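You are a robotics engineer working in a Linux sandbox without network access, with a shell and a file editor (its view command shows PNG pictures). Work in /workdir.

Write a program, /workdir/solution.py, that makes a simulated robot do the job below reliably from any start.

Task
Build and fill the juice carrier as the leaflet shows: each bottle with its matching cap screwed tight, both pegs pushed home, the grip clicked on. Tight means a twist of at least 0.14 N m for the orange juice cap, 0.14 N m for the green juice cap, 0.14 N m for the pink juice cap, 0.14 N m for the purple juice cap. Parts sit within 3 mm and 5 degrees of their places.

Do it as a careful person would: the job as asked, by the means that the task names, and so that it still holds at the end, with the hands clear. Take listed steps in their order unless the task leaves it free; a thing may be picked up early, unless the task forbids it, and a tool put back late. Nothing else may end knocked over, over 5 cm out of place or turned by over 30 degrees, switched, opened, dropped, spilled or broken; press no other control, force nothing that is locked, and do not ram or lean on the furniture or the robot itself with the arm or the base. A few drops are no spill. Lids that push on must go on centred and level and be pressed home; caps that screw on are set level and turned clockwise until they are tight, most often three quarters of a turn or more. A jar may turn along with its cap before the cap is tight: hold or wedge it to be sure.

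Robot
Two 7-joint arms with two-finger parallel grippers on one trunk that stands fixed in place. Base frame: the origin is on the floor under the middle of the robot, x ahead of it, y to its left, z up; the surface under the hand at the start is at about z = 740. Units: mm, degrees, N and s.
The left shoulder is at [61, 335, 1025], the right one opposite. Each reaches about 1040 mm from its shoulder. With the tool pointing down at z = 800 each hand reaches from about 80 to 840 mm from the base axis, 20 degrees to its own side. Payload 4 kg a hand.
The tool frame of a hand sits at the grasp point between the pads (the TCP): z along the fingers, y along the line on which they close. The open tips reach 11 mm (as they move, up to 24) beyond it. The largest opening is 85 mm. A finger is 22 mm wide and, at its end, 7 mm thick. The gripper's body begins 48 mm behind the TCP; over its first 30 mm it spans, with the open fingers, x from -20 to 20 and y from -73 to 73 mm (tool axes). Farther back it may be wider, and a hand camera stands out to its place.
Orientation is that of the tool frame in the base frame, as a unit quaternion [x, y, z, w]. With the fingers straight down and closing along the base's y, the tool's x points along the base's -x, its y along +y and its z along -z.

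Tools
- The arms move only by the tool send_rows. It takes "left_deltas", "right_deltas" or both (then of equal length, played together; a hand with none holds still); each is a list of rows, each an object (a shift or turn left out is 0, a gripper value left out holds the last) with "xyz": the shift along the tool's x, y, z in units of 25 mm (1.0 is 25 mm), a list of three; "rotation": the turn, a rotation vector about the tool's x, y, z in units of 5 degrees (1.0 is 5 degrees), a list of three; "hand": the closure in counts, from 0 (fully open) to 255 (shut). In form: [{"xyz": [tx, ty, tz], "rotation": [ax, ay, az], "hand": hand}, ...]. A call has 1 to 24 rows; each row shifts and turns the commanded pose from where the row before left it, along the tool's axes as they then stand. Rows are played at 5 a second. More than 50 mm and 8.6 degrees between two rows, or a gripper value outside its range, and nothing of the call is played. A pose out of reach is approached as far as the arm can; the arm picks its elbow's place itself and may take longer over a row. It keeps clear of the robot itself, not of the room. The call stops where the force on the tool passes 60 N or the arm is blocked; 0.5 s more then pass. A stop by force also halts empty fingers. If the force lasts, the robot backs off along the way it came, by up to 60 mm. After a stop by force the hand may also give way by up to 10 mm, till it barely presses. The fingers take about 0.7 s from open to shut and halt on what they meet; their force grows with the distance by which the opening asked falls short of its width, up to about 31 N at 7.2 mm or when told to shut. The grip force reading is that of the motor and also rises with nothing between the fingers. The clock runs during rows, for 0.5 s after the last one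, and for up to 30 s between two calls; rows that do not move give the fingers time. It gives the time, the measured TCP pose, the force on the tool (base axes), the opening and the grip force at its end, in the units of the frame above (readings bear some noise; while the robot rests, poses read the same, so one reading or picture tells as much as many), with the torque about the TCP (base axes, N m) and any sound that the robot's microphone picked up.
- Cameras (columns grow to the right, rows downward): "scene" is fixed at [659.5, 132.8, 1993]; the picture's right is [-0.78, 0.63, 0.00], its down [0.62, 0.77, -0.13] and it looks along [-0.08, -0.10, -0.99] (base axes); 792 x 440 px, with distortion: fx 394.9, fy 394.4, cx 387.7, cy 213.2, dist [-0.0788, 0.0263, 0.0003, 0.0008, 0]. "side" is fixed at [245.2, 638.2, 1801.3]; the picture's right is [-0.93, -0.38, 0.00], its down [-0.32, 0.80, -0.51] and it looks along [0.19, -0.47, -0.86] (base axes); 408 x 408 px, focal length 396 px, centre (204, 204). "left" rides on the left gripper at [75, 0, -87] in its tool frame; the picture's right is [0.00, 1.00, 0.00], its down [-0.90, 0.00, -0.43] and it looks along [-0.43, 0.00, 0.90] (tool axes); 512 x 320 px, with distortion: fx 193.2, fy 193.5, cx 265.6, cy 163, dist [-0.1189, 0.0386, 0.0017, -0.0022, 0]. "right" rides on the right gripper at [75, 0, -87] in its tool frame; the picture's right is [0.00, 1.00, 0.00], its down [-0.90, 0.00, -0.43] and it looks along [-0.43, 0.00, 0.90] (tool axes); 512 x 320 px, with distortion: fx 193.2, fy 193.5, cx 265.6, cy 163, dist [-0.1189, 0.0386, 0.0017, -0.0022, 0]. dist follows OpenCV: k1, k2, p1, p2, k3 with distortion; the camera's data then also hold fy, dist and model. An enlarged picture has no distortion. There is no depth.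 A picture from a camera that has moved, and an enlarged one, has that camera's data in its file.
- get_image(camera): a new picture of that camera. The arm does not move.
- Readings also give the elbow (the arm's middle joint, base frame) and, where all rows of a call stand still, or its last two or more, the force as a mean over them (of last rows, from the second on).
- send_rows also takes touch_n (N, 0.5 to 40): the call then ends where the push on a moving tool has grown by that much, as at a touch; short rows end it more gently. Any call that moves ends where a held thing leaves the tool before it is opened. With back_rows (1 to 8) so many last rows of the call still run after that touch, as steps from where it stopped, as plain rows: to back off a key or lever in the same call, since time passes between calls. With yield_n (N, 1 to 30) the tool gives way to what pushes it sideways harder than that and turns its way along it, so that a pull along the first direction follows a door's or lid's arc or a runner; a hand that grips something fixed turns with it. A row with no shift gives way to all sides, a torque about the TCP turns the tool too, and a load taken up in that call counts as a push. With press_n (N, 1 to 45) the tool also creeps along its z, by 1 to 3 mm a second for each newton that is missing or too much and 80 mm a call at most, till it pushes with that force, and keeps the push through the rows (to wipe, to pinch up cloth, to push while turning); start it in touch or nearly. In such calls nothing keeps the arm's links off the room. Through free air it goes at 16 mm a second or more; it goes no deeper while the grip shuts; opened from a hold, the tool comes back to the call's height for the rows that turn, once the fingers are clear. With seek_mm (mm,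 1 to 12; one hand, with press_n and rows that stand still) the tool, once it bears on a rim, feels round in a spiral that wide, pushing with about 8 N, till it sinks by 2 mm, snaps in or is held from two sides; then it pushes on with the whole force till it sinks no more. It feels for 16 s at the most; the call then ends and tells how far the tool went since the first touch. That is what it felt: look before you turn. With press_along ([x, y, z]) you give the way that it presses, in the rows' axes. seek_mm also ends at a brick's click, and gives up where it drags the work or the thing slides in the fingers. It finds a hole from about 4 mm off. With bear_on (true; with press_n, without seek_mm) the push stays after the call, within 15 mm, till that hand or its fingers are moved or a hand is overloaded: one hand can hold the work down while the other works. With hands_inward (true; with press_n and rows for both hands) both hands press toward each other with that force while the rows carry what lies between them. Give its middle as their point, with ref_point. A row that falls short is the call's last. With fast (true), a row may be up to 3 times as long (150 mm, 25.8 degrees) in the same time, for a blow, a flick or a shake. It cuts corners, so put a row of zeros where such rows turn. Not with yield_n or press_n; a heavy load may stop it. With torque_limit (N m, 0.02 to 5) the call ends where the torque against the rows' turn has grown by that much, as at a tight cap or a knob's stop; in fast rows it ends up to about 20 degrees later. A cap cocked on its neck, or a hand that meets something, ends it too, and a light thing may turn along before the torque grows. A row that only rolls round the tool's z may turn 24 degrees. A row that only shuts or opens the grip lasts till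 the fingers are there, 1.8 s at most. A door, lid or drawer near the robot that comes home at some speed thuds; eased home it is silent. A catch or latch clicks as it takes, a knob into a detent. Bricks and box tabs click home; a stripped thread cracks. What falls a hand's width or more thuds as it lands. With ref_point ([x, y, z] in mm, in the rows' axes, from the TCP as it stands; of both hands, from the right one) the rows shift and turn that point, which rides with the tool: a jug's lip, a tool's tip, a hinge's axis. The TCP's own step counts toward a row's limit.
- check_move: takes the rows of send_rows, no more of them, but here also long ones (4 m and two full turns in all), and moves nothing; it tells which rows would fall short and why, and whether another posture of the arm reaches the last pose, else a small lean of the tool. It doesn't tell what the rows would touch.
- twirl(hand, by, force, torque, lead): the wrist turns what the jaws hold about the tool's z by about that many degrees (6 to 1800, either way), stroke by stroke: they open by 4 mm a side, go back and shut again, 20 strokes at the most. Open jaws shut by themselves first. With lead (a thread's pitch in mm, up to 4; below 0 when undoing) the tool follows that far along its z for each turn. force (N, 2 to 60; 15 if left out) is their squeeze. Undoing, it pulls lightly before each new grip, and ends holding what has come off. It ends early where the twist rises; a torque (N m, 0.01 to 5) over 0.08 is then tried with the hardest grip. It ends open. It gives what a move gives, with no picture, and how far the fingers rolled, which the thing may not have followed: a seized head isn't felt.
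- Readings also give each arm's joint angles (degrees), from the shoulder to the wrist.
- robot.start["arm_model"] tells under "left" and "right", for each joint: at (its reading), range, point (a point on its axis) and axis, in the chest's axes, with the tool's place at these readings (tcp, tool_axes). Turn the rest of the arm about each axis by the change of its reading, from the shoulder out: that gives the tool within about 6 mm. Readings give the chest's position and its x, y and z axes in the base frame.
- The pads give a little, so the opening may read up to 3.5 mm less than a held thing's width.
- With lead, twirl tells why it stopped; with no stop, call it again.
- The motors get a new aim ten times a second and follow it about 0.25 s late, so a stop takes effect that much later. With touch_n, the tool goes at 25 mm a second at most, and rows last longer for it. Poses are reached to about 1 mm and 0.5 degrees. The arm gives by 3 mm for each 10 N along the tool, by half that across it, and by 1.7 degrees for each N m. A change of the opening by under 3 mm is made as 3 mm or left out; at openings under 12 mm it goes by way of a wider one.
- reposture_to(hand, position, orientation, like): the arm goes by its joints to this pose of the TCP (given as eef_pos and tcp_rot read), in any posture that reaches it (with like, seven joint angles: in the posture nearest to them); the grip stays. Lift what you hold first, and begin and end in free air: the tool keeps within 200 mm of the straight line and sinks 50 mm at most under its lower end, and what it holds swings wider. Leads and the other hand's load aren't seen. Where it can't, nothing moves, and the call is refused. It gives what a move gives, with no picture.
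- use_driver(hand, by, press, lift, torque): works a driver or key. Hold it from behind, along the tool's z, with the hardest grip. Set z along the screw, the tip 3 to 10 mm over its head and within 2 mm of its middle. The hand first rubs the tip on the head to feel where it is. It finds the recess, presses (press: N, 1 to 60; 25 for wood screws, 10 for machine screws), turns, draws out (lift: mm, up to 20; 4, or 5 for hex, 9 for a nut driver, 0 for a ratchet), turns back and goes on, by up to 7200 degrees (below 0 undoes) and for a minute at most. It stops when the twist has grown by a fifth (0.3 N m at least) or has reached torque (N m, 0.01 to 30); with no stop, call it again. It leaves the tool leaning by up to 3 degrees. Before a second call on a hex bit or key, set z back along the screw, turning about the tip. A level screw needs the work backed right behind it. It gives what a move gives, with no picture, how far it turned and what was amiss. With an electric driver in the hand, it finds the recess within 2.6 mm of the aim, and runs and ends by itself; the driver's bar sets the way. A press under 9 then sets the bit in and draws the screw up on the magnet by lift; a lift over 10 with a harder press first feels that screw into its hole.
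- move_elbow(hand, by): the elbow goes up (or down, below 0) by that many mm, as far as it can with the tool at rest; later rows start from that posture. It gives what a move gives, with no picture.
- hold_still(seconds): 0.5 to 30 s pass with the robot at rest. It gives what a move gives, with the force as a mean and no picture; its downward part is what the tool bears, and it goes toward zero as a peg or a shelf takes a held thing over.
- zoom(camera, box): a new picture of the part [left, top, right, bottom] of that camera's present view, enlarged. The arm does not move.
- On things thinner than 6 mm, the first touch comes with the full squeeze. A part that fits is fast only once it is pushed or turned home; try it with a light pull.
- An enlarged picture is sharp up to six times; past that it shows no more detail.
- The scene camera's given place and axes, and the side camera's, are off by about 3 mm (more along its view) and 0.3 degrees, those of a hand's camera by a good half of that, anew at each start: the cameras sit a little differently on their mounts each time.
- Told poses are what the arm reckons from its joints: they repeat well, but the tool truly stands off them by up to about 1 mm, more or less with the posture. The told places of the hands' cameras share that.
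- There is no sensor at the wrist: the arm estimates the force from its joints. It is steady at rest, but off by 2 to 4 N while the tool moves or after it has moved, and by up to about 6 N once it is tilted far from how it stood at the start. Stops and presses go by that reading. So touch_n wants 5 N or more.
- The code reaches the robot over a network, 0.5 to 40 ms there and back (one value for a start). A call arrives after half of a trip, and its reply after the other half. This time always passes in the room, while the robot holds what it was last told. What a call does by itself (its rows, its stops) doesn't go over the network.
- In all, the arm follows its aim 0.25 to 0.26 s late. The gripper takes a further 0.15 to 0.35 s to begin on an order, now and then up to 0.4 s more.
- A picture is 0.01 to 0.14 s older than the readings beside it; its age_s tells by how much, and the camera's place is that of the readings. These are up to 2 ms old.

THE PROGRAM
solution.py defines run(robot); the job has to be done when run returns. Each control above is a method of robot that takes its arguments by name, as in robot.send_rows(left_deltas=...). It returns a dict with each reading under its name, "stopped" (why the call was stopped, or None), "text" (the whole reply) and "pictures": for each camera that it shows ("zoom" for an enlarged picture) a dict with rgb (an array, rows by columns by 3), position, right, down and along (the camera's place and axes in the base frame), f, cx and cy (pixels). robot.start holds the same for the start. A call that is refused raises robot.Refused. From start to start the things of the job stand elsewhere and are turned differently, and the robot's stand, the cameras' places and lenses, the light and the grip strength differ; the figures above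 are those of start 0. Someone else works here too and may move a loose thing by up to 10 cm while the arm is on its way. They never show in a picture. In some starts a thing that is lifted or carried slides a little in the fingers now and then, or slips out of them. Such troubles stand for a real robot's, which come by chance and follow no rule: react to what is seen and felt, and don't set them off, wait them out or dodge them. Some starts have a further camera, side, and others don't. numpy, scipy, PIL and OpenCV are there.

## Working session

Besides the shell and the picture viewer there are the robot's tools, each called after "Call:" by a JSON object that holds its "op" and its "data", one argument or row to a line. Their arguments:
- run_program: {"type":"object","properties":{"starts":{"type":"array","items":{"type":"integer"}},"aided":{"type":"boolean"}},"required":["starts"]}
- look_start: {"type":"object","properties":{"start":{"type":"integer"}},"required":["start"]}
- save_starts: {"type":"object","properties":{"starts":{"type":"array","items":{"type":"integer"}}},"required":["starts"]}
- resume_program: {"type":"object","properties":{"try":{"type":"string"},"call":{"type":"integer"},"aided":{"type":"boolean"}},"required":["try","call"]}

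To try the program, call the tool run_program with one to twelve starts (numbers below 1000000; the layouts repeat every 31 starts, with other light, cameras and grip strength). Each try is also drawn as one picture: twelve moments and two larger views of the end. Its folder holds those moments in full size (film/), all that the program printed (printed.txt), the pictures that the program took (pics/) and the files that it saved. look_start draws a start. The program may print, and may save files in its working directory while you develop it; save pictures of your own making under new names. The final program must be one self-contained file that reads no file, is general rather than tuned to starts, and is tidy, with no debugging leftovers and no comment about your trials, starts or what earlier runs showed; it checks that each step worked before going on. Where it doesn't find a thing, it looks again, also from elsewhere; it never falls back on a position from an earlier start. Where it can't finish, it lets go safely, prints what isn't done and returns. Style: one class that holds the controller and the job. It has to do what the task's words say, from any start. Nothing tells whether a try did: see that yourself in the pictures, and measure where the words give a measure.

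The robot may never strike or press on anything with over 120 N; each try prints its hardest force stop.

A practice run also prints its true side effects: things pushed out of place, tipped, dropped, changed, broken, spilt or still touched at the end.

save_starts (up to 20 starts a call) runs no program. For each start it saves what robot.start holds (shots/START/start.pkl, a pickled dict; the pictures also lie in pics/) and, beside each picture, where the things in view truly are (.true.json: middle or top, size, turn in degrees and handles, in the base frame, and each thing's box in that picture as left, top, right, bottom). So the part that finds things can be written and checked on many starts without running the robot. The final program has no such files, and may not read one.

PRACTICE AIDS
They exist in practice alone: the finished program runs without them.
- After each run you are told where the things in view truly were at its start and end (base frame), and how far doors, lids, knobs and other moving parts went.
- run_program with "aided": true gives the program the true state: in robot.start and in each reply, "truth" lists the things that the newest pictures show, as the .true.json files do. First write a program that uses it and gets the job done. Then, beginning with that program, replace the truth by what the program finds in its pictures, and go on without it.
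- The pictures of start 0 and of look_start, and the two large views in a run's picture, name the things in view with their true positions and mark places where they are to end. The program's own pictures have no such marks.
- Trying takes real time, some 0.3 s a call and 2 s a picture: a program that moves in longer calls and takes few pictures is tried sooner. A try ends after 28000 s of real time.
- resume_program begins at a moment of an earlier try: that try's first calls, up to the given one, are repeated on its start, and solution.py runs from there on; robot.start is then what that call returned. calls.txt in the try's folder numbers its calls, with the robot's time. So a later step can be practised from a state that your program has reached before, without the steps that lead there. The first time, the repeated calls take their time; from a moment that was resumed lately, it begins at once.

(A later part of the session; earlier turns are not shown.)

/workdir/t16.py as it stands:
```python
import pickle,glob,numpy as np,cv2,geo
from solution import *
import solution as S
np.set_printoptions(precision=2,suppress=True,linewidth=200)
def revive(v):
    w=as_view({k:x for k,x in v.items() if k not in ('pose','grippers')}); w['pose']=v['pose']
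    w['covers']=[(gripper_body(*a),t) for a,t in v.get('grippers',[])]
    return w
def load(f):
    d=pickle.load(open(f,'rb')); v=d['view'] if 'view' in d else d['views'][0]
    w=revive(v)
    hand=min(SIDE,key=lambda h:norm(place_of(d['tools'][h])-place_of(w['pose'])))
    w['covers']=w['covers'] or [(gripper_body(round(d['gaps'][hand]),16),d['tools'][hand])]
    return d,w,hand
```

```bash
cd /workdir && sed -n 1,350p src/e_job.py
```

```text
    # -------------------------------------------------------------- planning

    def choose(self, name, pose, goals, grasps, rise=20.0, hands=SIDE):
        """Cost, hand, grasp and goal of the best way to take a thing from that pose to one of the goals."""
        points, options = self.obstacles(name), []
        for hand, hold in itertools.product(hands, grasps):
            tool = pose @ hold["pick"]
            cost = strain(hand, tool)
            if cost < np.inf:
                ready = within_reach(hand, tool @ frame(-85 * Z))
                cost = hold["cost"] + max(cost, strain(hand, frame(25 * Z) @ tool), min(20, strain(hand, ready)) / 2)
            for goal in goals if cost < np.inf else ():
                tool = goal @ hold["pose"]
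                options.append((cost + max(strain(hand, tool), strain(hand, frame(rise * Z) @ tool)), hand, hold, goal))
        best, known = (np.inf, None, None, None), {}

        def crowding(tool, width, opening):
            key = tool.tobytes()
            if key not in known:
                known[key] = self.crowding(tool, width, opening, points)
            return known[key]

        for cost, hand, hold, goal in sorted(options, key=lambda option: option[0]):
            if cost >= best[0]:
                break
            cost += crowding(pose @ hold["pick"], hold["width"], hold["opening"])
            if cost < best[0]:
                cost += crowding(frame(3 * Z) @ goal @ hold["pose"], hold["width"], min(85, hold["width"] + 8))
            if cost < best[0]:
                best = (cost, hand, hold, goal)
        return best

    def free_places(self, name, hands=SIDE, taken=None):
        """Poses on the table with room round them, away from the base or from the taken pose, the handiest first."""
        grid = np.array(list(itertools.product(range(330, 760, 25), range(-575, 600, 25))), float)
        taken = place_of(self.pose("base") if taken is None else taken)
        room = np.minimum(cKDTree(self.obstacles(name)[:, :2]).query(grid)[0], norm(grid - taken[:2], axis=1) - 150)
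        room -= norm(model_of(name)["corners"][:, :2], axis=1).max()
        here = place_of(self.pose(name))[:2]
        taker = max(hands, key=lambda hand: SIDE[hand] * here[1])
        spans = [norm(grid - SHOULDER[:2] * (1, side), axis=1) for side in (SIDE[taker], np.sign(here[1]))]
        cost = np.abs(spans[0] - 520) + 2 * (spans[1] - 650).clip(0) + 0.6 * norm(grid - here, axis=1) + 4 * (70 - room).clip(0)
        places = []
        for k in np.argsort(cost):
            if room[k] > 20 and len(places) < 4 and all(norm(grid[k] - other) > 70 for other in places):
                places.append(grid[k])
        return [frame((*place, self.table), yaw) for place in places for yaw in range(0, 360, 30)]

    def plan(self, name, goals, rise, hands=SIDE):
        """Hand, grasp and goal to take a part to one of the goals. An awkward one is first moved to a better place."""
        kind = kind_of(name)
        cost, *choice = self.choose(name, self.pose(name), goals, GRASPS[kind], rise, hands)
        if cost > 9 and name not in RACK_SLOTS:
            stops = [(self.choose(name, place, goals, GRASPS[kind], rise, hands)[0], place)
                     for place in self.free_places(name, hands) if yaw_of(place) % 360 < SYMMETRY[kind] - 1]
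            least = min([later for later, _ in stops], default=np.inf)
            places = [place @ frame(yaw=yaw) for later, place in stops if later <= least + 2
                      for yaw in range(0, 360, SYMMETRY[kind])]
            first, *move = self.choose(name, self.pose(name), places, ROUGH_GRASPS[kind])
            if max(first, least) + 3 < cost:
                self.relocate(name, *move)
                self.survey(name)
                cost, *choice = self.choose(name, self.pose(name), goals, GRASPS[kind], rise, hands)
        if cost == np.inf:
            self.make_room(name)
        return choice

    def way_from(self, name, taken):
        """Cost, hand, grasp and goal of the best way to move a thing away from that pose."""
        return self.choose(name, self.pose(name), self.free_places(name, taken=taken), ROUGH_GRASPS[kind_of(name)])

    def make_room(self, name):
        """For a part that cannot be gripped: moves its nearest neighbour away or drags it clear. Ends this attempt."""
        skin = apply(self.pose(name), model_of(name)["skin"])
        distances = {other: cKDTree(skin).query(self.corners(other))[0].min() for other in self.things
                     if other not in (name, "base", "rack", "leaflet", "handle", *self.built) and not self.has_fallen(other)}
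        for other in sorted(distances, key=distances.get):
            cost, *move = self.way_from(other, self.pose(name)) if distances[other] < 70 else [np.inf]
            if cost < np.inf:
                self.relocate(other, *move)
                break
        else:
            if self.is_loose(name) and np.ptp(skin[:, 2]) < 55:
                self.drag(name, *self.way_to_drag(name))
        raise Setback(f"there was no room to grip the {name}")

    def way_to_drag(self, name):
        """Hand, pose of the tool with its shut fingers on top of a low part, and the shift that takes it into the open."""
        skin, points = apply(self.pose(name), model_of(name)["skin"]), self.obstacles(name)
        top, room, options = skin[skin[:, 2] > skin[:, 2].max() - 2].mean(0), cKDTree(points), []
        for heading in range(0, 360, 20):
            shift = apply(frame(yaw=heading), 60 * X)
            gaps = [min(40, room.query(skin + share * shift)[0].min()) for share in (0, 0.15, 0.3, 0.6, 1)]
            options.append((np.abs(top + shift - (520, 0, 0))[0] / 3 - gaps[-1] - 3 * min(gaps[1:]), heading, shift))
        shift, options = min(options)[2], []
        for hand, heading, lean, spin in itertools.product(SIDE, range(0, 360, 45), (0, 25, 50), range(0, 360, 60)):
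            tool = frame(top, heading) @ turn(lean * Y) @ DOWN @ frame(-20 * Z, spin)
            tool = frame((top[2] - lowest_point(tool, 0)) * Z) @ tool
            options.append((lean / 10 + sum(strain(hand, frame(way) @ tool) for way in (30 * Z, shift)), hand, tool))
        for cost, hand, tool in sorted(options, key=lambda option: option[0]):
            if cost < np.inf and min(self.clearance(frame(way) @ tool, 0, points) for way in (30 * Z, 0 * Z, shift / 2, shift)) > 3:
                return hand, tool, shift
        raise Setback(f"the {name} is out of reach")

    def drag(self, name, hand, tool, shift):
        self.reach(hand, frame(30 * Z) @ tool, 0)
        self.slide(hand, frame(-14 * Z) @ tool, 3, touch_n=6)
        self.slide(hand, frame(shift - Z) @ self.aim[hand], 5)
        self.doubt(name)
        self.slide(hand, frame(30 * Z) @ self.aim[hand], 10)

    def seats(self, name, *seats):
        """The poses that a part may have in those seats in the base."""
        return [self.pose("base") @ seat @ frame(yaw=yaw) for seat in seats for yaw in range(0, 360, SYMMETRY[kind_of(name)])]

    # -------------------------------------------------------------- picking and placing

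    def observe(self, name, views, shift, angle):
        """Notes exactly where pictures show a thing."""
        result = self.refine(name, views, shift, angle)
        loose = self.is_loose(name)
        if result["count"] < 30 and not loose:
            return
        if result["support"] < 0.3 or (loose and result["share"] < 0.25):
            self.doubt(name)
            raise Setback(f"the {name} is not where it was")
        self.note(name, result["pose"])

    def inspect(self, hand, name, tool, shift=4.0, angle=4.0):
        """Looks at a thing from that pose of the hand."""
        self.reach(hand, tool)
        self.observe(name, [self.picture(hand, self.corners(name), 20)], shift, angle)

    def grip(self, hand, name, hold):
        """Goes in with the open fingers and shuts them on a thing."""
        tool = self.pose(name) @ hold["pick"]
        tool = frame(max(0, self.table + 0.8 - lowest_point(tool, hold["width"])) * Z) @ tool
        self.slide(hand, tool @ frame(-40 * Z), gap=hold["opening"])
        if not self.slide(hand, tool, 10, touch_n=8):
            self.doubt(name)
            raise Setback(f"the fingers met something beside the {name}")
        self.set_gap(hand, 0)
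        if not -4 < self.gap(hand) - hold["width"] < hold["slack"]:
            self.set_gap(hand, hold["opening"])
            self.doubt(name)
            raise Setback(f"the fingers missed the {name}")
        along = place_of(inv(self.pose(name) @ hold["pick"]) @ self.tool(hand)) * (1, 0, 1)
        self.held[hand], self.grip_gap[hand] = (name, frame(-along) @ inv(hold["pose"])), min(self.gap(hand), hold["width"])

    def take(self, hand, name, hold):
        """Looks at a thing from close by, grips it and lifts it."""
        self.inspect(hand, name, self.pose(name) @ hold["pick"] @ frame(-85 * Z))
        self.grip(hand, name, hold)
        way = self.pose(name)[:3, 2] if name in self.racked else Z
        self.origin, self.racked = self.things.pop(name), [other for other in self.racked if other != name]
        self.slide(hand, frame((30 if name == "handle" else 25) * way) @ self.aim[hand], 10)

    def let_go(self, hand, opening, back=45.0):
        """Opens the fingers and draws them back."""
        name = self.held[hand][0]
        self.things[name] = self.pose(name)
        self.held[hand] = None
        self.set_gap(hand, opening)
        self.slide(hand, within_reach(hand, self.aim[hand] @ frame(-back * Z)), 20)

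    def carry(self, hand, goal):
        """Takes the held thing to that pose."""
        tool = goal @ inv(self.held[hand][1])
        if is_level(tool) != is_level(self.aim[hand]):
            self.prepare(hand, tool)
        self.travel(hand, tool)

    def lower(self, hand, goal, step=5.0, touch=6.0):
        """Moves the held thing straight to that pose, or till it touches. Returns how far it is short."""
        tool = goal @ inv(self.held[hand][1])
        way = unit(place_of(tool) - place_of(self.aim[hand]))
        self.slide(hand, tool, step, touch_n=touch)
        return (place_of(tool) - place_of(self.tool(hand))) @ way

    def set_down(self, hand, goal):
        """Puts the held thing down at that pose."""
        name = self.held[hand][0]
        self.carry(hand, frame(20 * Z) @ goal)
        self.check_load(hand, [self.picture(hand, self.corners(name), 20)])
        self.carry(hand, frame(15 * Z) @ goal)
        self.lower(hand, frame(-1.5 * Z) @ goal)
        self.let_go(hand, self.gap(hand) + (10 if name in RACK_SLOTS else 24))
        self.things[name] = goal

    def put_aside(self, hand):
        """Stands the held thing on a free place, or else puts it back where it was."""
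        (name, held), points = self.held[hand], self.obstacles(self.held[hand][0])
        places = [] if name in ("base", "handle") else self.free_places(name, [hand])
        costs = [strain(hand, place @ inv(held)) for place in places]
        costs = [cost + self.crowding(frame(3 * Z) @ place @ inv(held), self.gap(hand), self.gap(hand), points)
                 if cost < 30 else cost for cost, place in zip(costs, places)]
        self.set_down(hand, [*places, self.origin][np.argmin([*costs, 30])])

    def relocate(self, name, hand, hold, goal):
        if hand is None:
            raise Setback(f"there is no way to move the {name}")
        self.take(hand, name, hold)
        self.set_down(hand, goal)

    def check_load(self, hand, views):
        """Fits the held thing to pictures: it may have slid or swung between the pads."""
        name, axes = self.held[hand][0], self.tool(hand) @ frame(16 * Z)
        near, far = (0.3, 0.4, 1.2, 0.4, 0.8, 0.4), (4, 0.5, 5, 0.5, 6, 0.5)
        result = fit_twice(model_of(name), self.pose(name), views, near if len(views) == 1 else (2, 0.5, 2, 0.5, 2, 0.5), far,
                           axes, self.bodies(name))
        self.seen(name, views, result)
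        self.held[hand] = (name, inv(self.tool(hand)) @ result["pose"])

    def side_view(self, hand, host, *names):
        """A picture of things by that hand's camera, made to agree with what is known of the host's pose."""
        view, model = self.picture(hand, self.corners(host, *names), 5), model_of(host)
        result = fit(model, self.pose(host), [view], (1.2, 1.2, 1.2, 0.1, 0.1, 0.1),
                     frame(apply(self.pose(host), model["middle"])), self.bodies(host))
        self.seen(host, [view], result)
        return {**view, "pose": self.pose(host) @ inv(result["pose"]) @ view["pose"]} if result["support"] > 0.4 else view

    def line_up(self, hand, hosts, place):
        """Carries the held part to a pose relative to the thing that takes it. Both hands' cameras look at them there."""
        name, other = self.held[hand][0], OTHER[hand]
        self.carry(hand, self.pose(hosts[-1]) @ place)
        points = apply(self.pose(name), model_of(name)["edges"][:, 0])
        post = self.vantage(other, points[::len(points) // 50], lambda ray: abs(ray @ self.aim[hand][:3, 1]), name)
        if post is not None:
            self.prepare(other, post)
            self.travel(other, post, 85)
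        for _ in range(3):
            self.carry(hand, self.pose(hosts[-1]) @ place)
            views = [self.picture(hand, self.corners(name, *hosts), 3)]
            for host in hosts:
                self.observe(host, views, 1.5, 1.5)
            self.check_load(hand, views if post is None else [*views, self.side_view(other, hosts[0], name)])
            error = inv(self.pose(hosts[-1]) @ place) @ self.pose(name)
            if norm(place_of(error)) < 7 and norm(rotvec_of(error)) < 4:
                return

    def ease_in(self, hand, start, depth, radius):
        """Lowers the held part from that pose in small circles, so that it finds the edges of its opening."""
        back = inv(self.held[hand][1])
        self.slide(hand, start @ back, 15)
        poses = []
        for k, share in enumerate(np.linspace(0, 1, 2 * int(depth) + 1)[1:]):
            swing = radius * min(1, 3 * np.sin(np.pi * share))
            poses.append(start @ frame((swing * np.cos(1.25 * k), swing * np.sin(1.25 * k), -depth * share)) @ back)
        return self.follow(hand, poses, touch_n=8)

    def feed(self, hand, goal, mouths):
        """Lowers the held part into its seat, circling at the heights of the mouths and wherever it catches."""
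        name, mouths, catches = self.held[hand][0], list(mouths), 0
        while catches < 3:
            if mouths:
                start = goal @ frame((mouths.pop(0) + 2) * Z)
                free = self.pose(name)[2, 3] < start[2, 3] + 8 or self.lower(hand, start) < 2
                free = free and self.ease_in(hand, start, min(7, start[2, 3] - goal[2, 3]), 1 + 0.6 * catches)
            else:
                free = self.lower(hand, goal @ frame(-1 * Z)) < 4
                if free:
                    return True
            if not free:
                catches += 1
                mouths.insert(0, self.pose(name)[2, 3] - goal[2, 3] + 3)
        return False

    def misfit(self, hand, name, seat):
        """Looks at a part in the carrier and notes its pose. Returns that pose relative to its seat."""
        views = [self.picture(hand, self.corners("base", name), 5)]
        self.observe("base", views, 3, 2)
        self.things[name] = self.pose("base") @ seat
        if norm(place_of(self.aim[OTHER[hand]]) - place_of(self.pose(name))) < 400:
            views.append(self.side_view(OTHER[hand], "base", name))
        result = fit_twice(model_of(name), self.pose(name), views, (1.5, 1.5, 1.5, 1, 1, 2), (6, 3, 6, 2, 2, 4),
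                           others=self.bodies(name))
        result["share"] = paint_share(views[0], model_of(name), paint_of(name), result["pose"], self.bodies(name))
        self.seen(name, views, result)
        if result["support"] < 0.25 or result["share"] < 0.12:
            self.lose(name)
            raise Setback(f"the {name} is not in the carrier")
        self.things[name] = result["pose"]
        return inv(self.pose("base") @ seat) @ result["pose"]

    def confirm(self, hand, name, seat):
        """Counts a part as built if it is seen to sit in its seat."""
        error = self.misfit(hand, name, seat)
        if norm(place_of(error)) > 5 or norm(rotvec_of(error)) > 6:
            raise Setback(f"the {name} does not sit right")
        self.things[name] = self.pose("base") @ seat
        self.built.append(name)

    # -------------------------------------------------------------- fallen parts

    def resting(self, name, pose):
        """The part turned like that pose, on the table over the origin."""
        pose = frame(-place_of(pose)) @ pose
        return frame((self.table - apply(pose, model_of(name)["corners"])[:, 2].min()) * Z) @ pose

    def pinches_for(self, name, *poses):
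        """The holds in which the hand comes from above when the part has any of these poses."""
        return [hold for hold in pinches(kind_of(name)) if all(from_above(pose, hold, self.table) for pose in poses)]

    def way_to_rest(self, name, rest, later):
        """Cost, hand, grasp, goal and start of the best way to lay a fallen part down in that way on a free place.

        The place is one from which the part can well be turned on, into one of the later rests.
        """
        goals = [place @ frame(-self.table * Z) @ rest for place in self.free_places(name)]
        holds = [(extra + hold["cost"], inv(rest) @ pose @ hold["pose"]) for extra, other in later
                 for pose in same_poses(name, rest) for hold in self.pinches_for(name, other, pose)]
        holds = sorted(holds, key=lambda hold: hold[0])[:40]
        costs = [min([cost + strain(hand, goal @ tool) for cost, tool in holds for hand in SIDE], default=0) for goal in goals]
        goals = [goal for goal, cost in zip(goals, costs) if cost <= min(costs) + 4]
        options = [(*self.choose(name, pose, goals, self.pinches_for(name, rest, pose)), pose)
                   for pose in same_poses(name, self.pose(name))]
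        return min(options, key=lambda option: option[0])

    def turn_up(self, name):
        """Stands a fallen part upright, with one hand or from hand to hand; or else lays it down so that it can be."""
        pose, upright = self.pose(name), [(0, frame(self.table * Z))]
        sides = [(25, self.resting(name, turn(rotvec))) for rotvec in SIDE_TURNS.get(kind_of(name), [])]
        options = []
        for rests, later in ((upright, []), (sides, upright), ([(50, self.resting(name, pose))], upright + sides),
                             ([(100, self.resting(name, pose))], [])):
            for extra, rest in rests:
                if all(option[0] > extra for option in options):
                    cost, *way = self.way_to_rest(name, rest, later)
                    options.append((cost + extra, *way))
        if name in RACK_SLOTS:
            holds = [hold for hold in self.pinches_for(name, pose)
                     if hold["width"] > 6 and partners(name, hold["pose"], hold["width"])]
            cost, hand, hold, _ = self.choose(name, pose, [pose], holds)
            options.append((cost / 2 + 15, hand, hold, None, pose))
        cost, hand, hold, goal, self.things[name] = min(options, key=lambda option: option[0])
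        if cost == np.inf:
            self.make_room(name)
        elif goal is not None:
            self.relocate(name, hand, hold, goal)
        else:
            self.take(hand, name, hold)
            self.hand_over(hand)
            self.put_aside(OTHER[hand])

    def meeting(self, giver):
        """The pose in the air at which the other hand can best take over the held board, and its hold."""
        (name, held), taker = self.held[giver], OTHER[giver]
        points, options = self.obstacles(name)[::2], []
        for hold in partners(name, inv(held), round(self.gap(giver))):
```

```bash
cd /workdir && sed -n 350,700p src/e_job.py
```

```text
        for hold in partners(name, inv(held), round(self.gap(giver))):
            level = swing(-inv(held)[:3, 2] - hold["pose"][:3, 2], Z) @ frame(-model_of(name)["middle"])
            for x, y, height, yaw in itertools.product((380, 480), (-120, 0, 120), (90, 170, 260), range(0, 360, 20)):
                pose = frame((x, y, self.table + height), yaw) @ level
                tools = {giver: pose @ inv(held), taker: pose @ hold["pose"]}
                cost = sum(strain(hand, tool @ frame(-back * Z)) for hand, tool in tools.items() for back in (0, 85))
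                options.append((cost + hold["cost"] + height / 50, tools, pose, hold))
        for cost, tools, pose, hold in sorted(options, key=lambda option: option[0]):
            if cost < np.inf and arms_apart(tools) > 200 and min(
                    self.clearance(tools[giver], 60, points, self.held[giver]), self.clearance(tools[taker], 60, points)) > 25:
                return pose, hold
        raise Setback(f"there is no room to hand over the {name}")

    def hand_over(self, giver):
        name, taker = self.held[giver][0], OTHER[giver]
        pose, hold = self.meeting(giver)
        self.carry(giver, pose)
        self.prepare(taker, pose @ hold["pose"])
        self.travel(taker, pose @ hold["pose"] @ frame(-85 * Z), 85)
        self.check_load(giver, [self.picture(hand, self.corners(name), 15) for hand in SIDE])
        self.grip(taker, name, hold)
        self.held[giver] = None
        self.set_gap(giver, self.gap(giver) + 16)
        self.slide(giver, self.aim[giver] @ frame(-70 * Z), 20)
        self.park(giver)

    # -------------------------------------------------------------- the steps of the leaflet

    def working_place(self):
        """A place for the base that both hands reach well, and the loose things that are in the way there."""
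        room = np.array([[(-92, -88, 0), (92, 88, 40)], [(-100, -135, 60), (100, 135, 300)]], float)
        bodies = {name: apply(pose, model_of(name)["skin"][::3]) for name, pose in self.things.items() if name != "base"}
        options = []
        for x, y in itertools.product(range(400, 541, 20), range(-100, 61, 20)):
            spot = frame((x, y, self.table), 108)
            free = {name: box_distance(apply(inv(spot), points), room) for name, points in bodies.items()}
            blocking = [name for name in free if free[name] < 3]
            cost = norm((x - 450, 1.5 * y)) + 4 * max(0, 20 - min(v for v in free.values() if v >= 3))
            cost += sum(1e4 if name in ("leaflet", "rack", *self.racked) else 110 for name in blocking)
            options.append((cost, spot, blocking))
        return min(options, key=lambda option: option[0])[1:]

    def place_base(self, name):
        """Brings the base within reach of both hands, with its peg holes to the left and right."""
        if self.scene_error is None:
            before = self.pose(name)
            hand = "left" if before[1, 3] > 0 else "right"
            self.inspect(hand, name, upright_tool(hand, place_of(before) + 190 * Z), 8, 3)
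            self.scene_error = frame((place_of(self.pose(name)) - place_of(before)) * (1, 1, 0))
            self.things.update({other: self.scene_error @ pose for other, pose in self.things.items() if other != name})
        spot, blocking = self.working_place()
        for other in blocking:
            self.relocate(other, *self.way_from(other, spot)[1:])
            self.survey(name)
        error = inv(spot) @ self.pose(name)
        if norm(place_of(error)) > 8 or abs(wrap(yaw_of(error), 180)) > 6:
            hand, *move = self.choose(name, self.pose(name), [spot, spot @ frame(yaw=180)], GRASPS[name])[1:]
            self.relocate(name, hand, *move)
        for hand in sorted(SIDE, key=lambda hand: abs(self.aim[hand][1, 3])):
            self.calibrate(hand)

    def insert(self, name, seats, mouths, aside, slant=0.0):
        """Takes a part and lowers it into one of the seats in the base.

        It is lined up that far aside of the seat. With a slant it goes in foot outward, along the outer walls.
        """
        hand, hold, goal = self.plan(name, self.seats(name, *seats), mouths[0] + 8)
        seat = inv(self.pose("base")) @ goal
        outward = np.sign(place_of(seat) + 1)
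        chute = moved(seat, frame(place_of(seat)), slant * np.r_[0.75 * outward[:2], 0, np.cross(outward, Z)])
        above = chute @ frame((mouths[0] + 8) * Z)
        if is_level(goal @ hold["pose"]):
            self.inspect(hand, "base", upright_tool(hand, place_of(self.pose("base")) + 200 * Z))
        self.take(hand, name, hold)
        for _ in range(3):
            self.line_up(hand, ["base"], frame(aside * outward) @ above)
            self.carry(hand, self.pose("base") @ above)
            if self.feed(hand, self.pose("base") @ chute, mouths):
                break
            self.slide(hand, self.pose("base") @ above @ inv(self.held[hand][1]), 15)
        else:
            raise Setback(f"the {name} does not go in")
        if slant:
            self.slide(hand, self.aim[hand] @ self.held[hand][1] @ inv(chute) @ seat @ inv(self.held[hand][1]), 3)
        self.let_go(hand, hold["width"] + 8, 70)
        self.confirm(hand, name, seat)

    def free_seats(self, name, seats):
        taken = [place_of(inv(self.pose("base")) @ self.pose(other)) for other in self.built if kind_of(other) == kind_of(name)]
        return [seat for seat in seats if all(norm(place_of(seat) - place) > 25 for place in taken)]

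    def fit_slat(self, name):
        height = 12 if "plain" in name else 42
        self.insert(name, self.free_seats(name, [frame((0, y, height)) for y in (62.25, -62.25)]), (78 - height,), 25 * Y)

    def fit_divider(self, name):
        seat = frame(12 * Z, 90)
        if name in self.racked and abs((inv(self.pose("rack")) @ self.pose(name))[0, 3]) < 20:
            self.free_divider(seat)
        self.insert(name, [seat], (60, 8), 95 * X)

    def free_divider(self, seat):
        """Slides the divider along its slot till one end stands out far enough from the handle board to be gripped."""
        start, points, options = self.pose("divider"), self.obstacles("divider"), []
        for side in (-1, 1):
            end = start @ frame(42 * side * X)
            later = min(100, self.choose("divider", end, self.seats("divider", seat), GRASPS["divider"], 68)[0])
            for hand, pitch, roll in itertools.product(SIDE, (-20, -30, -40), (0, 8, -8)):
                pusher = frame((-72 * side, 0, 52)) @ turn(roll * X) @ grasp((0, 0, 0), 0, 0, 90, pitch)["pose"]
                cost = sum(strain(hand, tool) + max(0, 10 - self.clearance(tool, 0, points))
                           for tool in (start @ pusher, end @ pusher))
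                options.append((cost + later + abs(roll) / 4, hand, side, pusher))
        _, hand, side, pusher = min(options, key=lambda option: option[0])
        self.inspect(hand, "divider", start @ pusher @ frame(-85 * Z))
        start = self.pose("divider")
        ready = start @ frame(-7 * side * X) @ pusher
        self.slide(hand, ready @ frame(-45 * Z), gap=0)
        if not self.slide(hand, ready, 10, touch_n=8):
            raise Setback("the fingers met something beside the divider")
        self.slide(hand, start @ frame(42 * side * X) @ pusher, 6, touch_n=8)
        self.things["divider"] = start @ frame((inv(start) @ self.tool(hand) @ inv(pusher))[0, 3] * X)
        self.slide(hand, self.aim[hand] @ frame(-45 * Z))

    def fit_bottle(self, name):
        self.insert(name, [frame((*CELLS[name.split()[0]], 12))], (66, 8), 0 * X, slant=3)

    def fit_cap(self, name):
        bottle = name.replace("cap", "bottle")
        seats = [self.pose(bottle) @ frame(CAP_HEIGHT * Z, yaw) for yaw in range(0, 360, 30)]
        hand, hold, goal = self.plan(name, seats, 20)
        seat = inv(self.pose(bottle)) @ goal
        self.take(hand, name, hold)
        for _ in range(3):
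            self.line_up(hand, ["base", bottle], seat @ frame(27 * Z - 40 * hold["pose"][:3, 0]))
            goal = self.pose(bottle) @ seat
            self.carry(hand, goal @ frame(22 * Z))
            if self.feed(hand, goal @ frame(4.5 * Z), (7.5,)) and self.screw_on(hand, goal):
                break
            self.slide(hand, frame(20 * Z) @ self.aim[hand], 3)
        else:
            raise Setback(f"the {name} does not screw on")
        self.let_go(hand, 50)
        self.things[name] = self.pose(bottle) @ seat
        self.built.append(name)
        self.inspect(hand, "base", self.aim[hand] @ frame(-50 * Z), 5, 6)

    def twirl(self, hand, **options):
        reply = self.call("twirl", hand=hand, force=20, **options)
        self.reset_aim(hand)
        self.set_gap(hand, 0)
        self.check_hold(hand)
        return reply

    def screw_on(self, hand, goal):
        """Turns the held cap till it is tight. If it does not run down to the goal, it is taken off again."""
        name = self.held[hand][0]
        self.lower(hand, goal @ frame(-3 * Z), 2)
        reply = self.twirl(hand, by=900, torque=0.2, lead=3.3)
        if not reply["stopped"] or reply["fingers rolled"] < 150 or self.pose(name)[2, 3] > goal[2, 3] + 5:
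            self.twirl(hand, by=-600, lead=-3.3)
            return False
        # A last turn with the hardest grip; then back, so that the bottle stands square in its cell again.
        self.call("send_rows", **{f"{hand}_deltas": [{}] * 3 + [{"rotation": [0, 0, 0.3]}] * 8}, press_n=8)
        self.reset_aim(hand)
        self.slide(hand, self.aim[hand] @ frame(-1.5 * Z, -8), 1)
        return True

    def fit_handle(self, name):
        self.insert(name, [frame(12 * Z)], (66, 30, 8), 60 * Z)

    def wall(self, hand):
        """The base's pose, turned so that its x axis points out of the peg hole on that hand's side."""
        base = self.pose("base")
        return base @ frame(yaw=0 if base[1, 0] * SIDE[hand] > 0 else 180)

    def peg_in(self, hand):
        """The peg that is in the hole on that hand's side."""
        return next((peg for peg in PEGS if peg in self.built and (inv(self.wall(hand)) @ self.pose(peg))[0, 3] > 0), None)

    def stand_by(self, hand, x, gap, distance):
        """Brings the finger tips level with the peg hole, that far from touching at x. Returns the touching pose."""
        touching = self.wall(hand) @ grasp((x, 0, 59.5), gap, gap, 180, -25, inset=0)["pose"] @ frame(11 * X)
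        clear, near = [frame(d * self.wall(hand)[:3, 0]) @ touching for d in (distance + 12, distance)]
        self.prepare(hand, clear)
        self.travel(hand, clear @ frame(-60 * Z), gap)
        if not self.slide(hand, clear, 12, touch_n=8):
            raise Setback("the fingers met something beside the carrier")
        self.slide(hand, near, 6)
        return touching

    def squeeze(self, hand, home):
        """Pushes a peg till the tool is at that pose, while the other hand backs the carrier. Returns how far it is short."""
        other, inward = OTHER[hand], -self.wall(hand)[:3, 0]
        backing = self.stand_by(other, WALL, 44, 3)
        start = dict(self.aim)
        for advance in np.arange(3, 50, 2.5):
            free = self.slide_both({hand: frame(advance * inward) @ start[hand],
                                    other: frame(-advance * inward) @ start[other]}, 4)
            short = place_of(home - self.tool(hand) + self.tool(other) - backing) @ inward
            push = (self.force(other) - self.force(hand)) @ inward / 2
            if not free or short < -6 or push > (40 if 2 < short < 16 else 26):
                break
        self.slide_both({arm: self.tool(arm) for arm in SIDE}, 4)
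        self.note("base", frame(place_of(self.tool(other) - backing) @ inward * inward) @ self.pose("base"))
        self.slide(other, frame(12 * inward) @ self.aim[other], 6)
        self.slide(other, self.aim[other] @ frame(-60 * Z), 20)
        return short

    def fit_peg(self, name):
        """Pushes a peg into a free hole, with the hand on that side."""
        leftmost = max((peg for peg in PEGS if peg in self.things), key=lambda peg: self.pose(peg)[1, 3])
        hand = min(SIDE, key=lambda hand: (self.peg_in(hand) is not None, (hand == "left") != (name == leftmost)))
        seat = inv(self.pose("base")) @ self.wall(hand) @ frame(PEG_SEAT)
        _, hold, _ = self.plan(name, [self.pose("base") @ seat @ frame(10 * X)], 20, [hand])
        self.take(hand, name, hold)
        self.carry(hand, self.pose("base") @ seat @ frame((100, 0, 15)))
        for _ in range(3):
            self.line_up(hand, ["base"], seat @ frame(32 * X))
            self.slide(hand, self.pose("base") @ seat @ frame(24 * X) @ inv(self.held[hand][1]), 3)
            self.lower(hand, self.pose("base") @ seat @ frame(12 * X), 1.5, 15)
            self.observe("base", [self.picture(hand, self.corners(name, "base"), 3)], 4, 3)
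            if self.squeeze(hand, self.pose("base") @ seat @ inv(self.held[hand][1])) < 15:
                break
            self.slide(hand, frame(15 * self.pose(name)[:3, 0]) @ self.aim[hand], 3)
        else:
            raise Setback(f"the {name} does not go in")
        self.let_go(hand, 30)
        self.built.append(name)

    def peg_standing_out(self, hand):
        """How far the peg on that hand's side is from home, as seen from straight above."""
        seat = self.wall(hand) @ frame(PEG_SEAT)
        self.reach(hand, upright_tool(hand, place_of(seat) + 180 * Z) @ frame(-75 * X))
        return self.misfit(hand, self.peg_in(hand), inv(self.pose("base")) @ seat)[0, 3]

    def press_pegs(self, name):
        """Looks at both pegs, and pushes with the shut fingers on one that is not home."""
        for hand in SIDE:
            distance = self.peg_standing_out(hand)
            if distance > 1.3:
                self.squeeze(hand, self.stand_by(hand, PEG_SEAT[0] + 8.75, 0, distance + 3))
                self.slide(hand, frame(12 * self.wall(hand)[:3, 0]) @ self.aim[hand], 6)
                self.slide(hand, self.aim[hand] @ frame(-60 * Z), 20)
                if self.peg_standing_out(hand) > 2.2:
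                    raise Setback("a peg is not home")

    def fit_grip(self, name):
        self.sounds.clear()
        hand, hold, goal = self.plan(name, self.seats(name, frame(183 * Z)), 30)
        seat = inv(self.pose("handle")) @ goal
        self.take(hand, name, hold)
        self.line_up(hand, ["handle"], seat @ frame((0, 25, 24)))
        goal = self.pose("handle") @ seat
        self.carry(hand, goal @ frame(24 * Z))
        self.ease_in(hand, goal @ frame(17 * Z), 6, 0.8)
        if self.lower(hand, goal @ frame(-2 * Z), 2, 7) > 8:
            raise Setback("the grip does not go over the handle")
        self.let_go(hand, 28, 30)
        self.things[name] = goal
        self.built.append(name)

    def click_grip(self, name):
        """Presses the grip down with the shut fingers till it snaps in."""
        tips = [grasp((0, 0, 20), 0, 0, yaw, inset=0)["pose"] for yaw in (0, 180)]
        hand, tip = min(itertools.product(SIDE, tips), key=lambda option: strain(option[0], self.pose(name) @ option[1]))
        self.inspect(hand, name, self.pose(name) @ tip @ frame(-70 * Z), 2, 2)
        pusher = self.pose(name) @ tip
        self.slide(hand, pusher @ frame(-30 * Z), gap=0)
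        self.slide(hand, pusher @ frame(-5 * Z), 10)
        for depth in range(0, 42, 3):
            self.aim[hand], rows = pusher @ frame(depth * Z), rows_along(self.aim[hand], [pusher @ frame(depth * Z)])
            if self.call("send_rows", **{f"{hand}_deltas": rows})["stopped"]:
                self.reset_aim(hand)
            if self.reading["stopped"] or self.force(hand)[2] > (20 if self.sounds else 50):
                break
        self.slide(hand, pusher @ frame(-70 * Z), 15)
        if not self.sounds:
            raise Setback("the grip did not click")

    # -------------------------------------------------------------- the job

    def recover(self):
        """After a setback: draws the hands back, and puts down what is held."""
        for hand, load in sorted(self.held.items(), key=lambda item: item[1] is not None):
            self.reset_aim(hand)
            way = -50 * self.aim[hand][:3, 2]
            if load:
                way = 35 * self.pose(load[0])[:3, 0] if load[0] in PEGS else 80 * Z
            if self.aim[hand][2, 3] < self.table + 250:
                self.slide(hand, within_reach(hand, frame(way) @ self.aim[hand]), 10, touch_n=15)
        for hand in SIDE:
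            if self.held[hand]:
                self.park(OTHER[hand])
                if self.loads()[0] not in ("base", "handle") and not self.astray:
                    self.survey("base")
                self.put_aside(hand)

    def steps(self):
        """The steps that are still to do, in the leaflet's order: title, the thing that it needs, and method."""
        parts = [(f"{colour} slat {k}", self.fit_slat) for colour in ("plain", "green") for k in (1, 2)]
        parts += [("divider", self.fit_divider), *[(f"{colour} bottle", self.fit_bottle) for colour in CELLS]]
        parts += [*[(f"{colour} cap", self.fit_cap) for colour in CELLS], ("handle", self.fit_handle)]
        parts += [(peg, self.fit_peg) for peg in PEGS]
        steps = [("placing the base", "base", self.place_base), *[(name, name, step) for name, step in parts],
                 ("pressing the pegs", "base", self.press_pegs),
                 ("grip", "grip", self.fit_grip), ("clicking the grip", "grip", self.click_grip)]
        return [step for step in steps if step[0] not in self.built + self.finished]

    def attempt(self, title, action):
        try:
            action()
        except (Setback, self.robot.Refused) as trouble:
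            print(f"{title}: {trouble}")
            return False
        return True

    def do_step(self, title, name, step):
        self.survey(name)
        for other in KIT:
            for _ in range(3):
                if self.has_fallen(other):
                    self.turn_up(other)
        step(name)
        if title != name:
            self.finished.append(title)

    def run(self):
        setbacks = []
        while self.steps():
            title, name, step = self.steps()[0]
            if not self.attempt(title, lambda: self.do_step(title, name, step)):
                setbacks.append(title)
                recovered = any(self.attempt("drawing back", self.recover) for _ in range(3))
                if not recovered or setbacks.count(title) > 7:
                    break
        any(self.attempt("clearing the hands", self.park_both) for _ in range(2))
        left = [title for title, _, _ in self.steps()]
        print(f"Not done: {', '.join(left)}." if left else "The carrier is built and filled.")
```

```bash
cd /workdir && cat ed.py dg.sh hunts.py && ls runs | tail -12 && cp -r src tmp/src_ctx8 && grep -n '!!' runs/037*/log.txt | cut -c1-200
```

```text
def sub(path, old, new, count=1):
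    s=open(path).read()
    assert old in s, (path, old[:60])
    open(path,'w').write(s.replace(old,new,count))
def between(path, a, b, new):
    s=open(path).read()
    i=s.index(a); j=s.index(b,i+1)
    open(path,'w').write(s[:i]+new+s[j:])
#!/bin/bash
# dg.sh run 'from regex' 'to regex': compact part of a log
awk -v a="$2" -v b="$3" '$0 ~ b && on && $0 !~ a {exit} $0 ~ a {on=1} on {print}' runs/$1/log.txt | grep -vE 'calibrate1|press \[|^  File|^    [ ~a-z]|^Traceback|^$' | sed -E 's/(top\([0-9]+\)):.*/\1/; s/; the commanded pose.*//; s/ col -1.00//; s/ real [0-9]+ cpu [0-9]+//; s/ cpu [0-9]+//; s/  +/ /g; s/([0-9]\.[0-9]{3})e\+02/\1e2/g' | cut -c1-${4:-170}
import sys,glob,pickle,time,os
os.environ['OMP_NUM_THREADS']='1'; os.environ['OPENBLAS_NUM_THREADS']='1'
from t16 import *
from multiprocessing import Pool
REV={v:k for k,v in TRUE.items()}
def cases():
    out=[]
    for f in sorted(glob.glob('runs/03[4-9]_*/f*_hunt_*.jpg')+glob.glob('runs/04*_*/f*_hunt_*.jpg')):
        out.append(f[:f.index('_hunt_')]+'.pkl')
    return out
def one(f):
    cv2.setNumThreads(1)
    d=pickle.load(open(f,'rb')); name=d['name']; views=[revive(v) for v in d['views']]
    tn=REV.get(name) or {'peg':'locking peg'}.get(kind_of(name),sort_of(name))
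    tr=[np.array(t['centre'],float) for t in d['truth'] if t['name']==tn]
    near=min(tr,key=lambda c:norm(c-d['spot'])) if tr else None
    for v in views:
        for o,p in d['things'].items():
            if paint_of(o)==paint_of(name): blank_out(v,model_of(o),p)
    t=time.time()
    r=locate(model_of(name),paint_of(name),views,d['spot'],[(model_of(o),p) for o,p in d['things'].items()],TABLE)
    s=f"{f[5:]:24s} {name:14s} off {norm(near[:2]-d['spot'][:2]) if tr else -1:4.0f} "
    if r:
        mid=apply(r['pose'],model_of(name)['middle'])
        s+=f"sup {r['support']:.2f}/{r['count']:4d} col {r['share']:.2f} err {norm(mid-near) if tr else -1:5.1f} up {r['pose'][2,:3].round(2)}"
    return s+f" {time.time()-t:.0f}s"
if __name__=='__main__':
    C=[c for c in cases() if all(a in c for a in sys.argv[1:])]
    with Pool(2) as p:
        for s in p.imap(one,C): print(s,flush=True)
033_start5
033_start6
034_start0
034_start6
035_start2
035_start4
036_start1
036_start3
037_start10
037_start7
037_start8
037_start9
runs/037_start10/log.txt:53:!! plain slat 2 Setback('the plain slat 2 slipped out of the fingers')
runs/037_start10/log.txt:161:!! green bottle Setback('the green bottle slipped out of the fingers')
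runs/037_start10/log.txt:171:!! green bottle Setback('the right hand did not get to its goal')
runs/037_start10/log.txt:176:!! drawing back Setback('the right hand did not get to its goal')
runs/037_start10/log.txt:180:!! drawing back Setback('the green bottle slipped out of the fingers')
runs/037_start10/log.txt:265:!! green cap Setback('the green cap slipped out of the fingers')
runs/037_start10/log.txt:311:!! peg 1 Setback('the peg 1 slipped out of the fingers')
runs/037_start10/log.txt:352:!! peg 2 Setback('the peg 2 slipped out of the fingers')
runs/037_start10/log.txt:394:!! grip Setback('the grip slipped out of the fingers')
runs/037_start10/log.txt:422:!! grip Setback('the grip does not go over the handle')
runs/037_start10/log.txt:432:!! grip Setback('the grip is not where it was')
runs/037_start10/log.txt:440:!! grip Setback('the grip is nowhere to be seen')
runs/037_start10/log.txt:441:!! GIVEN UP grip
runs/037_start7/log.txt:10:!! placing the base Setback('the green cap slipped out of the fingers')
runs/037_start7/log.txt:31:!! placing the base Setback('the base slipped out of the fingers')
runs/037_start7/log.txt:91:!! green slat 1 Setback('the green slat 1 slipped out of the fingers')
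runs/037_start7/log.txt:157:!! divider Setback('the divider does not go in')
runs/037_start7/log.txt:185:!! purple bottle Setback('the purple bottle slipped out of the fingers')
runs/037_start7/log.txt:213:!! pink bottle Setback('the pink bottle slipped out of the fingers')
runs/037_start7/log.txt:361:!! peg 1 Setback('the peg 1 slipped out of the fingers')
runs/037_start7/log.txt:404:!! peg 2 Setback('the peg 2 slipped out of the fingers')
runs/037_start7/log.txt:450:!! grip Setback('the grip slipped out of the fingers')
runs/037_start8/log.txt:117:!! pink bottle Setback('the pink bottle slipped out of the fingers')
runs/037_start8/log.txt:143:!! orange bottle Setback('the orange bottle slipped out of the fingers')
runs/037_start8/log.txt:208:!! pink cap Setback('the pink cap slipped out of the fingers')
runs/037_start8/log.txt:298:!! peg 1 Setback('the peg 1 slipped out of the fingers')
runs/037_start8/log.txt:379:!! grip Setback('the grip slipped out of the fingers')
runs/037_start8/log.txt:386:!! grip Setback('there was no room to grip the grip')
runs/037_start8/log.txt:405:!! grip Setback('the grip does not go over the handle')
runs/037_start8/log.txt:420:!! grip Setback('the grip does not go over the handle')
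runs/037_start8/log.txt:421:!! GIVEN UP grip
runs/037_start9/log.txt:17:!! placing the base Setback('the orange bottle slipped out of the fingers')
runs/037_start9/log.txt:107:!! divider Setback('the divider slipped out of the fingers')
runs/037_start9/log.txt:133:!! purple bottle Setback('the purple bottle slipped out of the fingers')
runs/037_start9/log.txt:164:!! pink bottle Setback('the pink bottle slipped out of the fingers')
runs/037_start9/log.txt:196:!! pink bottle Setback('the pink bottle does not go in')
runs/037_start9/log.txt:240:!! green bottle Setback('the green bottle slipped out of the fingers')
runs/037_start9/log.txt:304:!! orange cap Setback('the orange cap slipped out of the fingers')
runs/037_start9/log.txt:370:!! peg 1 Setback('the peg 1 slipped out of the fingers')
runs/037_start9/log.txt:448:!! grip Setback('the grip slipped out of the fingers')
```

```bash
cd /workdir && sed -n 112,172p runs/037_start7/log.txt | cut -c1-190 | sed -E 's/; the commanded pose.*//; s/  +/ /g'
```

```text
 f054 side_view1 base: sup 0.79/501 col -1.00 at [462.6 1.2 739.3] 108.4 d [ 1.6 0.2 -0.3] [-0. -0.1 0.1]
 f055 misfit2 green slat 1: sup 0.93/267 col 0.76 at [404.3 -20.4 781.9] -71.7 d [ 0.6 -0. 0.3] [-0.6 0.3 -0. ]
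== green slat 2 call 255 clock 503.1 real 401 cpu 48
 f056 top(9): lel 0.39 bab 1.01 rar 0.68 puc 1.04 pic 1.05 orc 0.84 grc 0.93 pub 0.66 pib 0.90 orb 0.75 grb 0.73 pe1 0.87 pe2 1.04 grg 1.12 ?lel 0.40
 truth: green slat (404, -20, 797, 108, 0)
 take green slat 2 left [663. 258. 790. -0. -0. 103.] [ 7. 54. 0. 68. -0. 57. 70.]
 f057 inspect1 green slat 2: sup 0.91/132 col 1.00 at [662.5 258.3 752.2] -77.1 d [ 0.1 -0.4 0.1] [ 0. -0. -0.]
 [270] shut left 6.0 [-0.5 0.8 0.1]
 f058 line_up1 base: sup 0.83/546 col 0.97 at [4.638e+02 1.000e-01 7.395e+02] 108.4 d [ 0.3 -0.5 -0.1] [-0. 0. 0.]
 f059 side_view1 base: sup 0.87/606 col -1.00 at [463.2 1.5 739.2] 108.4 d [ 1.4 0.1 -0.3] [-0. -0.1 0. ]
 f060 check_load2 green slat 2: sup 0.66/300 col -1.00 at [545.2 25.9 825.3] -71.8 d [ 0.4 0.2 -0.1] [0.1 0.6 0.2]
 [281] lower short 1.6 [0.2 1. 4.4]
 f061 misfit1 base: sup 0.87/571 col 0.96 at [ 4.636e+02 -2.000e-01 7.395e+02] 108.4 d [-0.2 0.3 0. ] [-0. 0. 0.]
 f062 side_view1 base: sup 0.86/546 col -1.00 at [463.3 1.5 739.3] 108.4 d [ 1.6 -0.2 -0.3] [-0. -0.1 0. ]
 f063 misfit2 green slat 2: sup 0.96/246 col 0.82 at [523.2 19.4 781.7] -71.7 d [0.4 0.1 0.1] [ 1.7 0.6 -0. ]
== divider call 285 clock 556.3 real 444 cpu 51
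 f064 top(9): lel 0.39 bab 0.99 rar 0.76 puc 1.05 pic 1.02 orc 0.81 grc 0.93 pub 0.67 pib 0.90 orb 0.74 grb 0.73 pe1 0.84 pe2 1.04 grg 1.12 ?lel 0.39
 truth: green slat+ (522, 19, 797, -72, 0)
 f065 inspect1 divider: sup 0.78/232 col 1.00 at [731. 272.9 752. ] -77.3 d [ 1. 0. -0.1] [ 0. -0. -0.2]
 take divider left [712. 358. 822. -10. -2. 103.] [ -7. 57. 0. 56. -11. 66. 88.]
 f066 inspect1 divider: sup 0.94/118 col 1.00 at [722.2 311.9 752.2] -77.2 d [1.2 0. 0.1] [0. 0. 0.1]
 [306] shut left 6.0 [1.3 0.7 0.2]
 f067 line_up1 base: sup 0.88/573 col 0.98 at [ 4.630e+02 -4.000e-01 7.394e+02] 108.4 d [-0.1 0.6 -0.1] [ 0. -0. 0.1]
 f068 side_view1 base: sup 0.82/439 col -1.00 at [462.5 0.8 739.4] 108.5 d [ 1.3 0.1 -0. ] [-0. -0. 0.]
 f069 check_load2 divider: sup 0.64/352 col -1.00 at [431. 89.1 818.9] 18.1 d [-1.1 -0.2 -0.1] [0.3 0.1 0.2]
 [320] stopped in row 3 (left hand): TOUCH (hand on the other arm)
 [320] lower short 48.3 [1.7 1.8 1.3]
 [323] stopped in row 4 (left hand): TOUCH (hand on the other arm)
 [323] lower short 55.1 [ 1.2 1.8 -1. ]
 [328] reposture right [36. 12. 0. 85. 0. 83. 15.] [33.2, 11.5, -3.0, 85.5, 0.8, 83.1, 15.2] None []
 f070 line_up1 base: sup 0.86/567 col 0.98 at [ 4.631e+02 -6.000e-01 7.395e+02] 108.6 d [-0.2 -0.1 0.1] [ 0. -0. 0.1]
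 f071 side_view1 base: sup 0.83/435 col -1.00 at [4.626e+02 6.000e-01 7.390e+02] 108.5 d [ 1.3 0.2 -0.5] [-0. 0. -0.]
 f072 check_load2 divider: sup 0.62/353 col -1.00 at [432.5 90.3 820.5] 17.7 d [-0. 0.1 -0. ] [0.1 0. 0.2]
 [340] stopped in row 5 (left hand): TOUCH (hand on the other arm)
 [340] lower short 40.1 [0. 2.5 1.4]
 [343] stopped in row 4 (left hand): TOUCH (hand on the other arm)
 [343] lower short 43.2 [ 0.3 1.9 -1.5]
 [348] reposture right [36. 12. 0. 85. 0. 83. 15.] [31.9, 11.6, -3.4, 85.3, 0.5, 83.1, 15.1] None []
 f073 line_up1 base: sup 0.84/578 col 0.98 at [ 4.643e+02 -2.000e-01 7.397e+02] 108.7 d [ 0. -1.2 0.2] [ 0. -0. 0.1]
 f074 side_view1 base: sup 0.83/451 col -1.00 at [463.6 1.4 739.3] 108.7 d [ 1.7 0.1 -0.4] [-0. -0. -0.]
 f075 check_load2 divider: sup 0.62/351 col -1.00 at [432.2 89.3 820. ] 18.4 d [ 0. -0.1 -0.3] [ 0.1 -0.1 -0. ]
 [360] stopped in row 4 (left hand): TOUCH (hand on the other arm)
 [360] lower short 42.4 [0.8 0. 1.3]
 [363] stopped in row 5 (left hand): TOUCH (hand on the other arm)
 [363] lower short 40.8 [ 0.8 0.7 -0.5]
!! divider Setback('the divider does not go in')
== drawing back call 364 clock 708.0 real 577 cpu 57
 f076 top(7): lel 0.38 bab 0.99 rar 0.90 puc 1.05 pic 1.04 orc 0.81 grc 0.93 pub 0.69 pib 0.87 orb 0.73 grb 0.75 pe1 0.85 pe2 1.02 grg 1.14 ?lel 0.39
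 truth: carrier base (465, 0, 779, 109, 0); plain slat (407, -19, 767, -71, 0); green slat (407, -20, 797, 109, 0); plain slat+ (525, 20, 767, -71, 0); green slat+ (525, 21, 797, -71, 0); c
 f077 check_load1 divider: sup 0.80/94 col -1.00 at [502.9 575.4 759.8] 0.4 d [ 0. -0. -0.1] [ 0. 0.2 -0.1]
 [379] lower short 2.0 [0.9 0.1 2.6]
== divider call 381 clock 739.8 real 611 cpu 59
 f078 top(4): lel 0.38 bab 0.99 rar 0.90 did 0.95 puc 1.05 pic 1.04 orc 0.81 grc 0.93 pub 0.69 pib 0.87 orb 0.75 grb 0.75 pe1 0.82 pe2 1.02 grg 1.14 ?lel 0.39
 truth: cross divider (503, 575, 770, 1, 0)
 take divider left [462. 575. 810. 0. -0. 180.] [-31. 38. 0. 101. 0. 41. 31.]
 f079 inspect1 divider: sup 0.98/125 col 0.98 at [503.8 575. 740. ] 0.8 d [-1.2 0. 0. ] [ 0. -0. 0.8]
 [390] shut left 6.0 [ 0.5 -0.8 -1.4]
 f080 line_up1 base: sup 0.83/655 col 0.98 at [4.653e+02 1.000e-01 7.396e+02] 108.8 d [-0.1 -1.1 -0.1] [ 0. -0. 0.1]
 f081 side_view1 base: sup 0.88/521 col -1.00 at [464.8 1.6 738.8] 108.9 d [ 1.6 0. -0.8] [ 0. -0. 0.]
 f082 check_load2 divider: sup 0.73/366 col -1.00 at [432.3 89.3 819.5] 19.0 d [-1.4 0.1 -0.4] [0.3 0.1 0. ]
 [401] lower short -0.1 [-0.1 0.3 -1.2]
```

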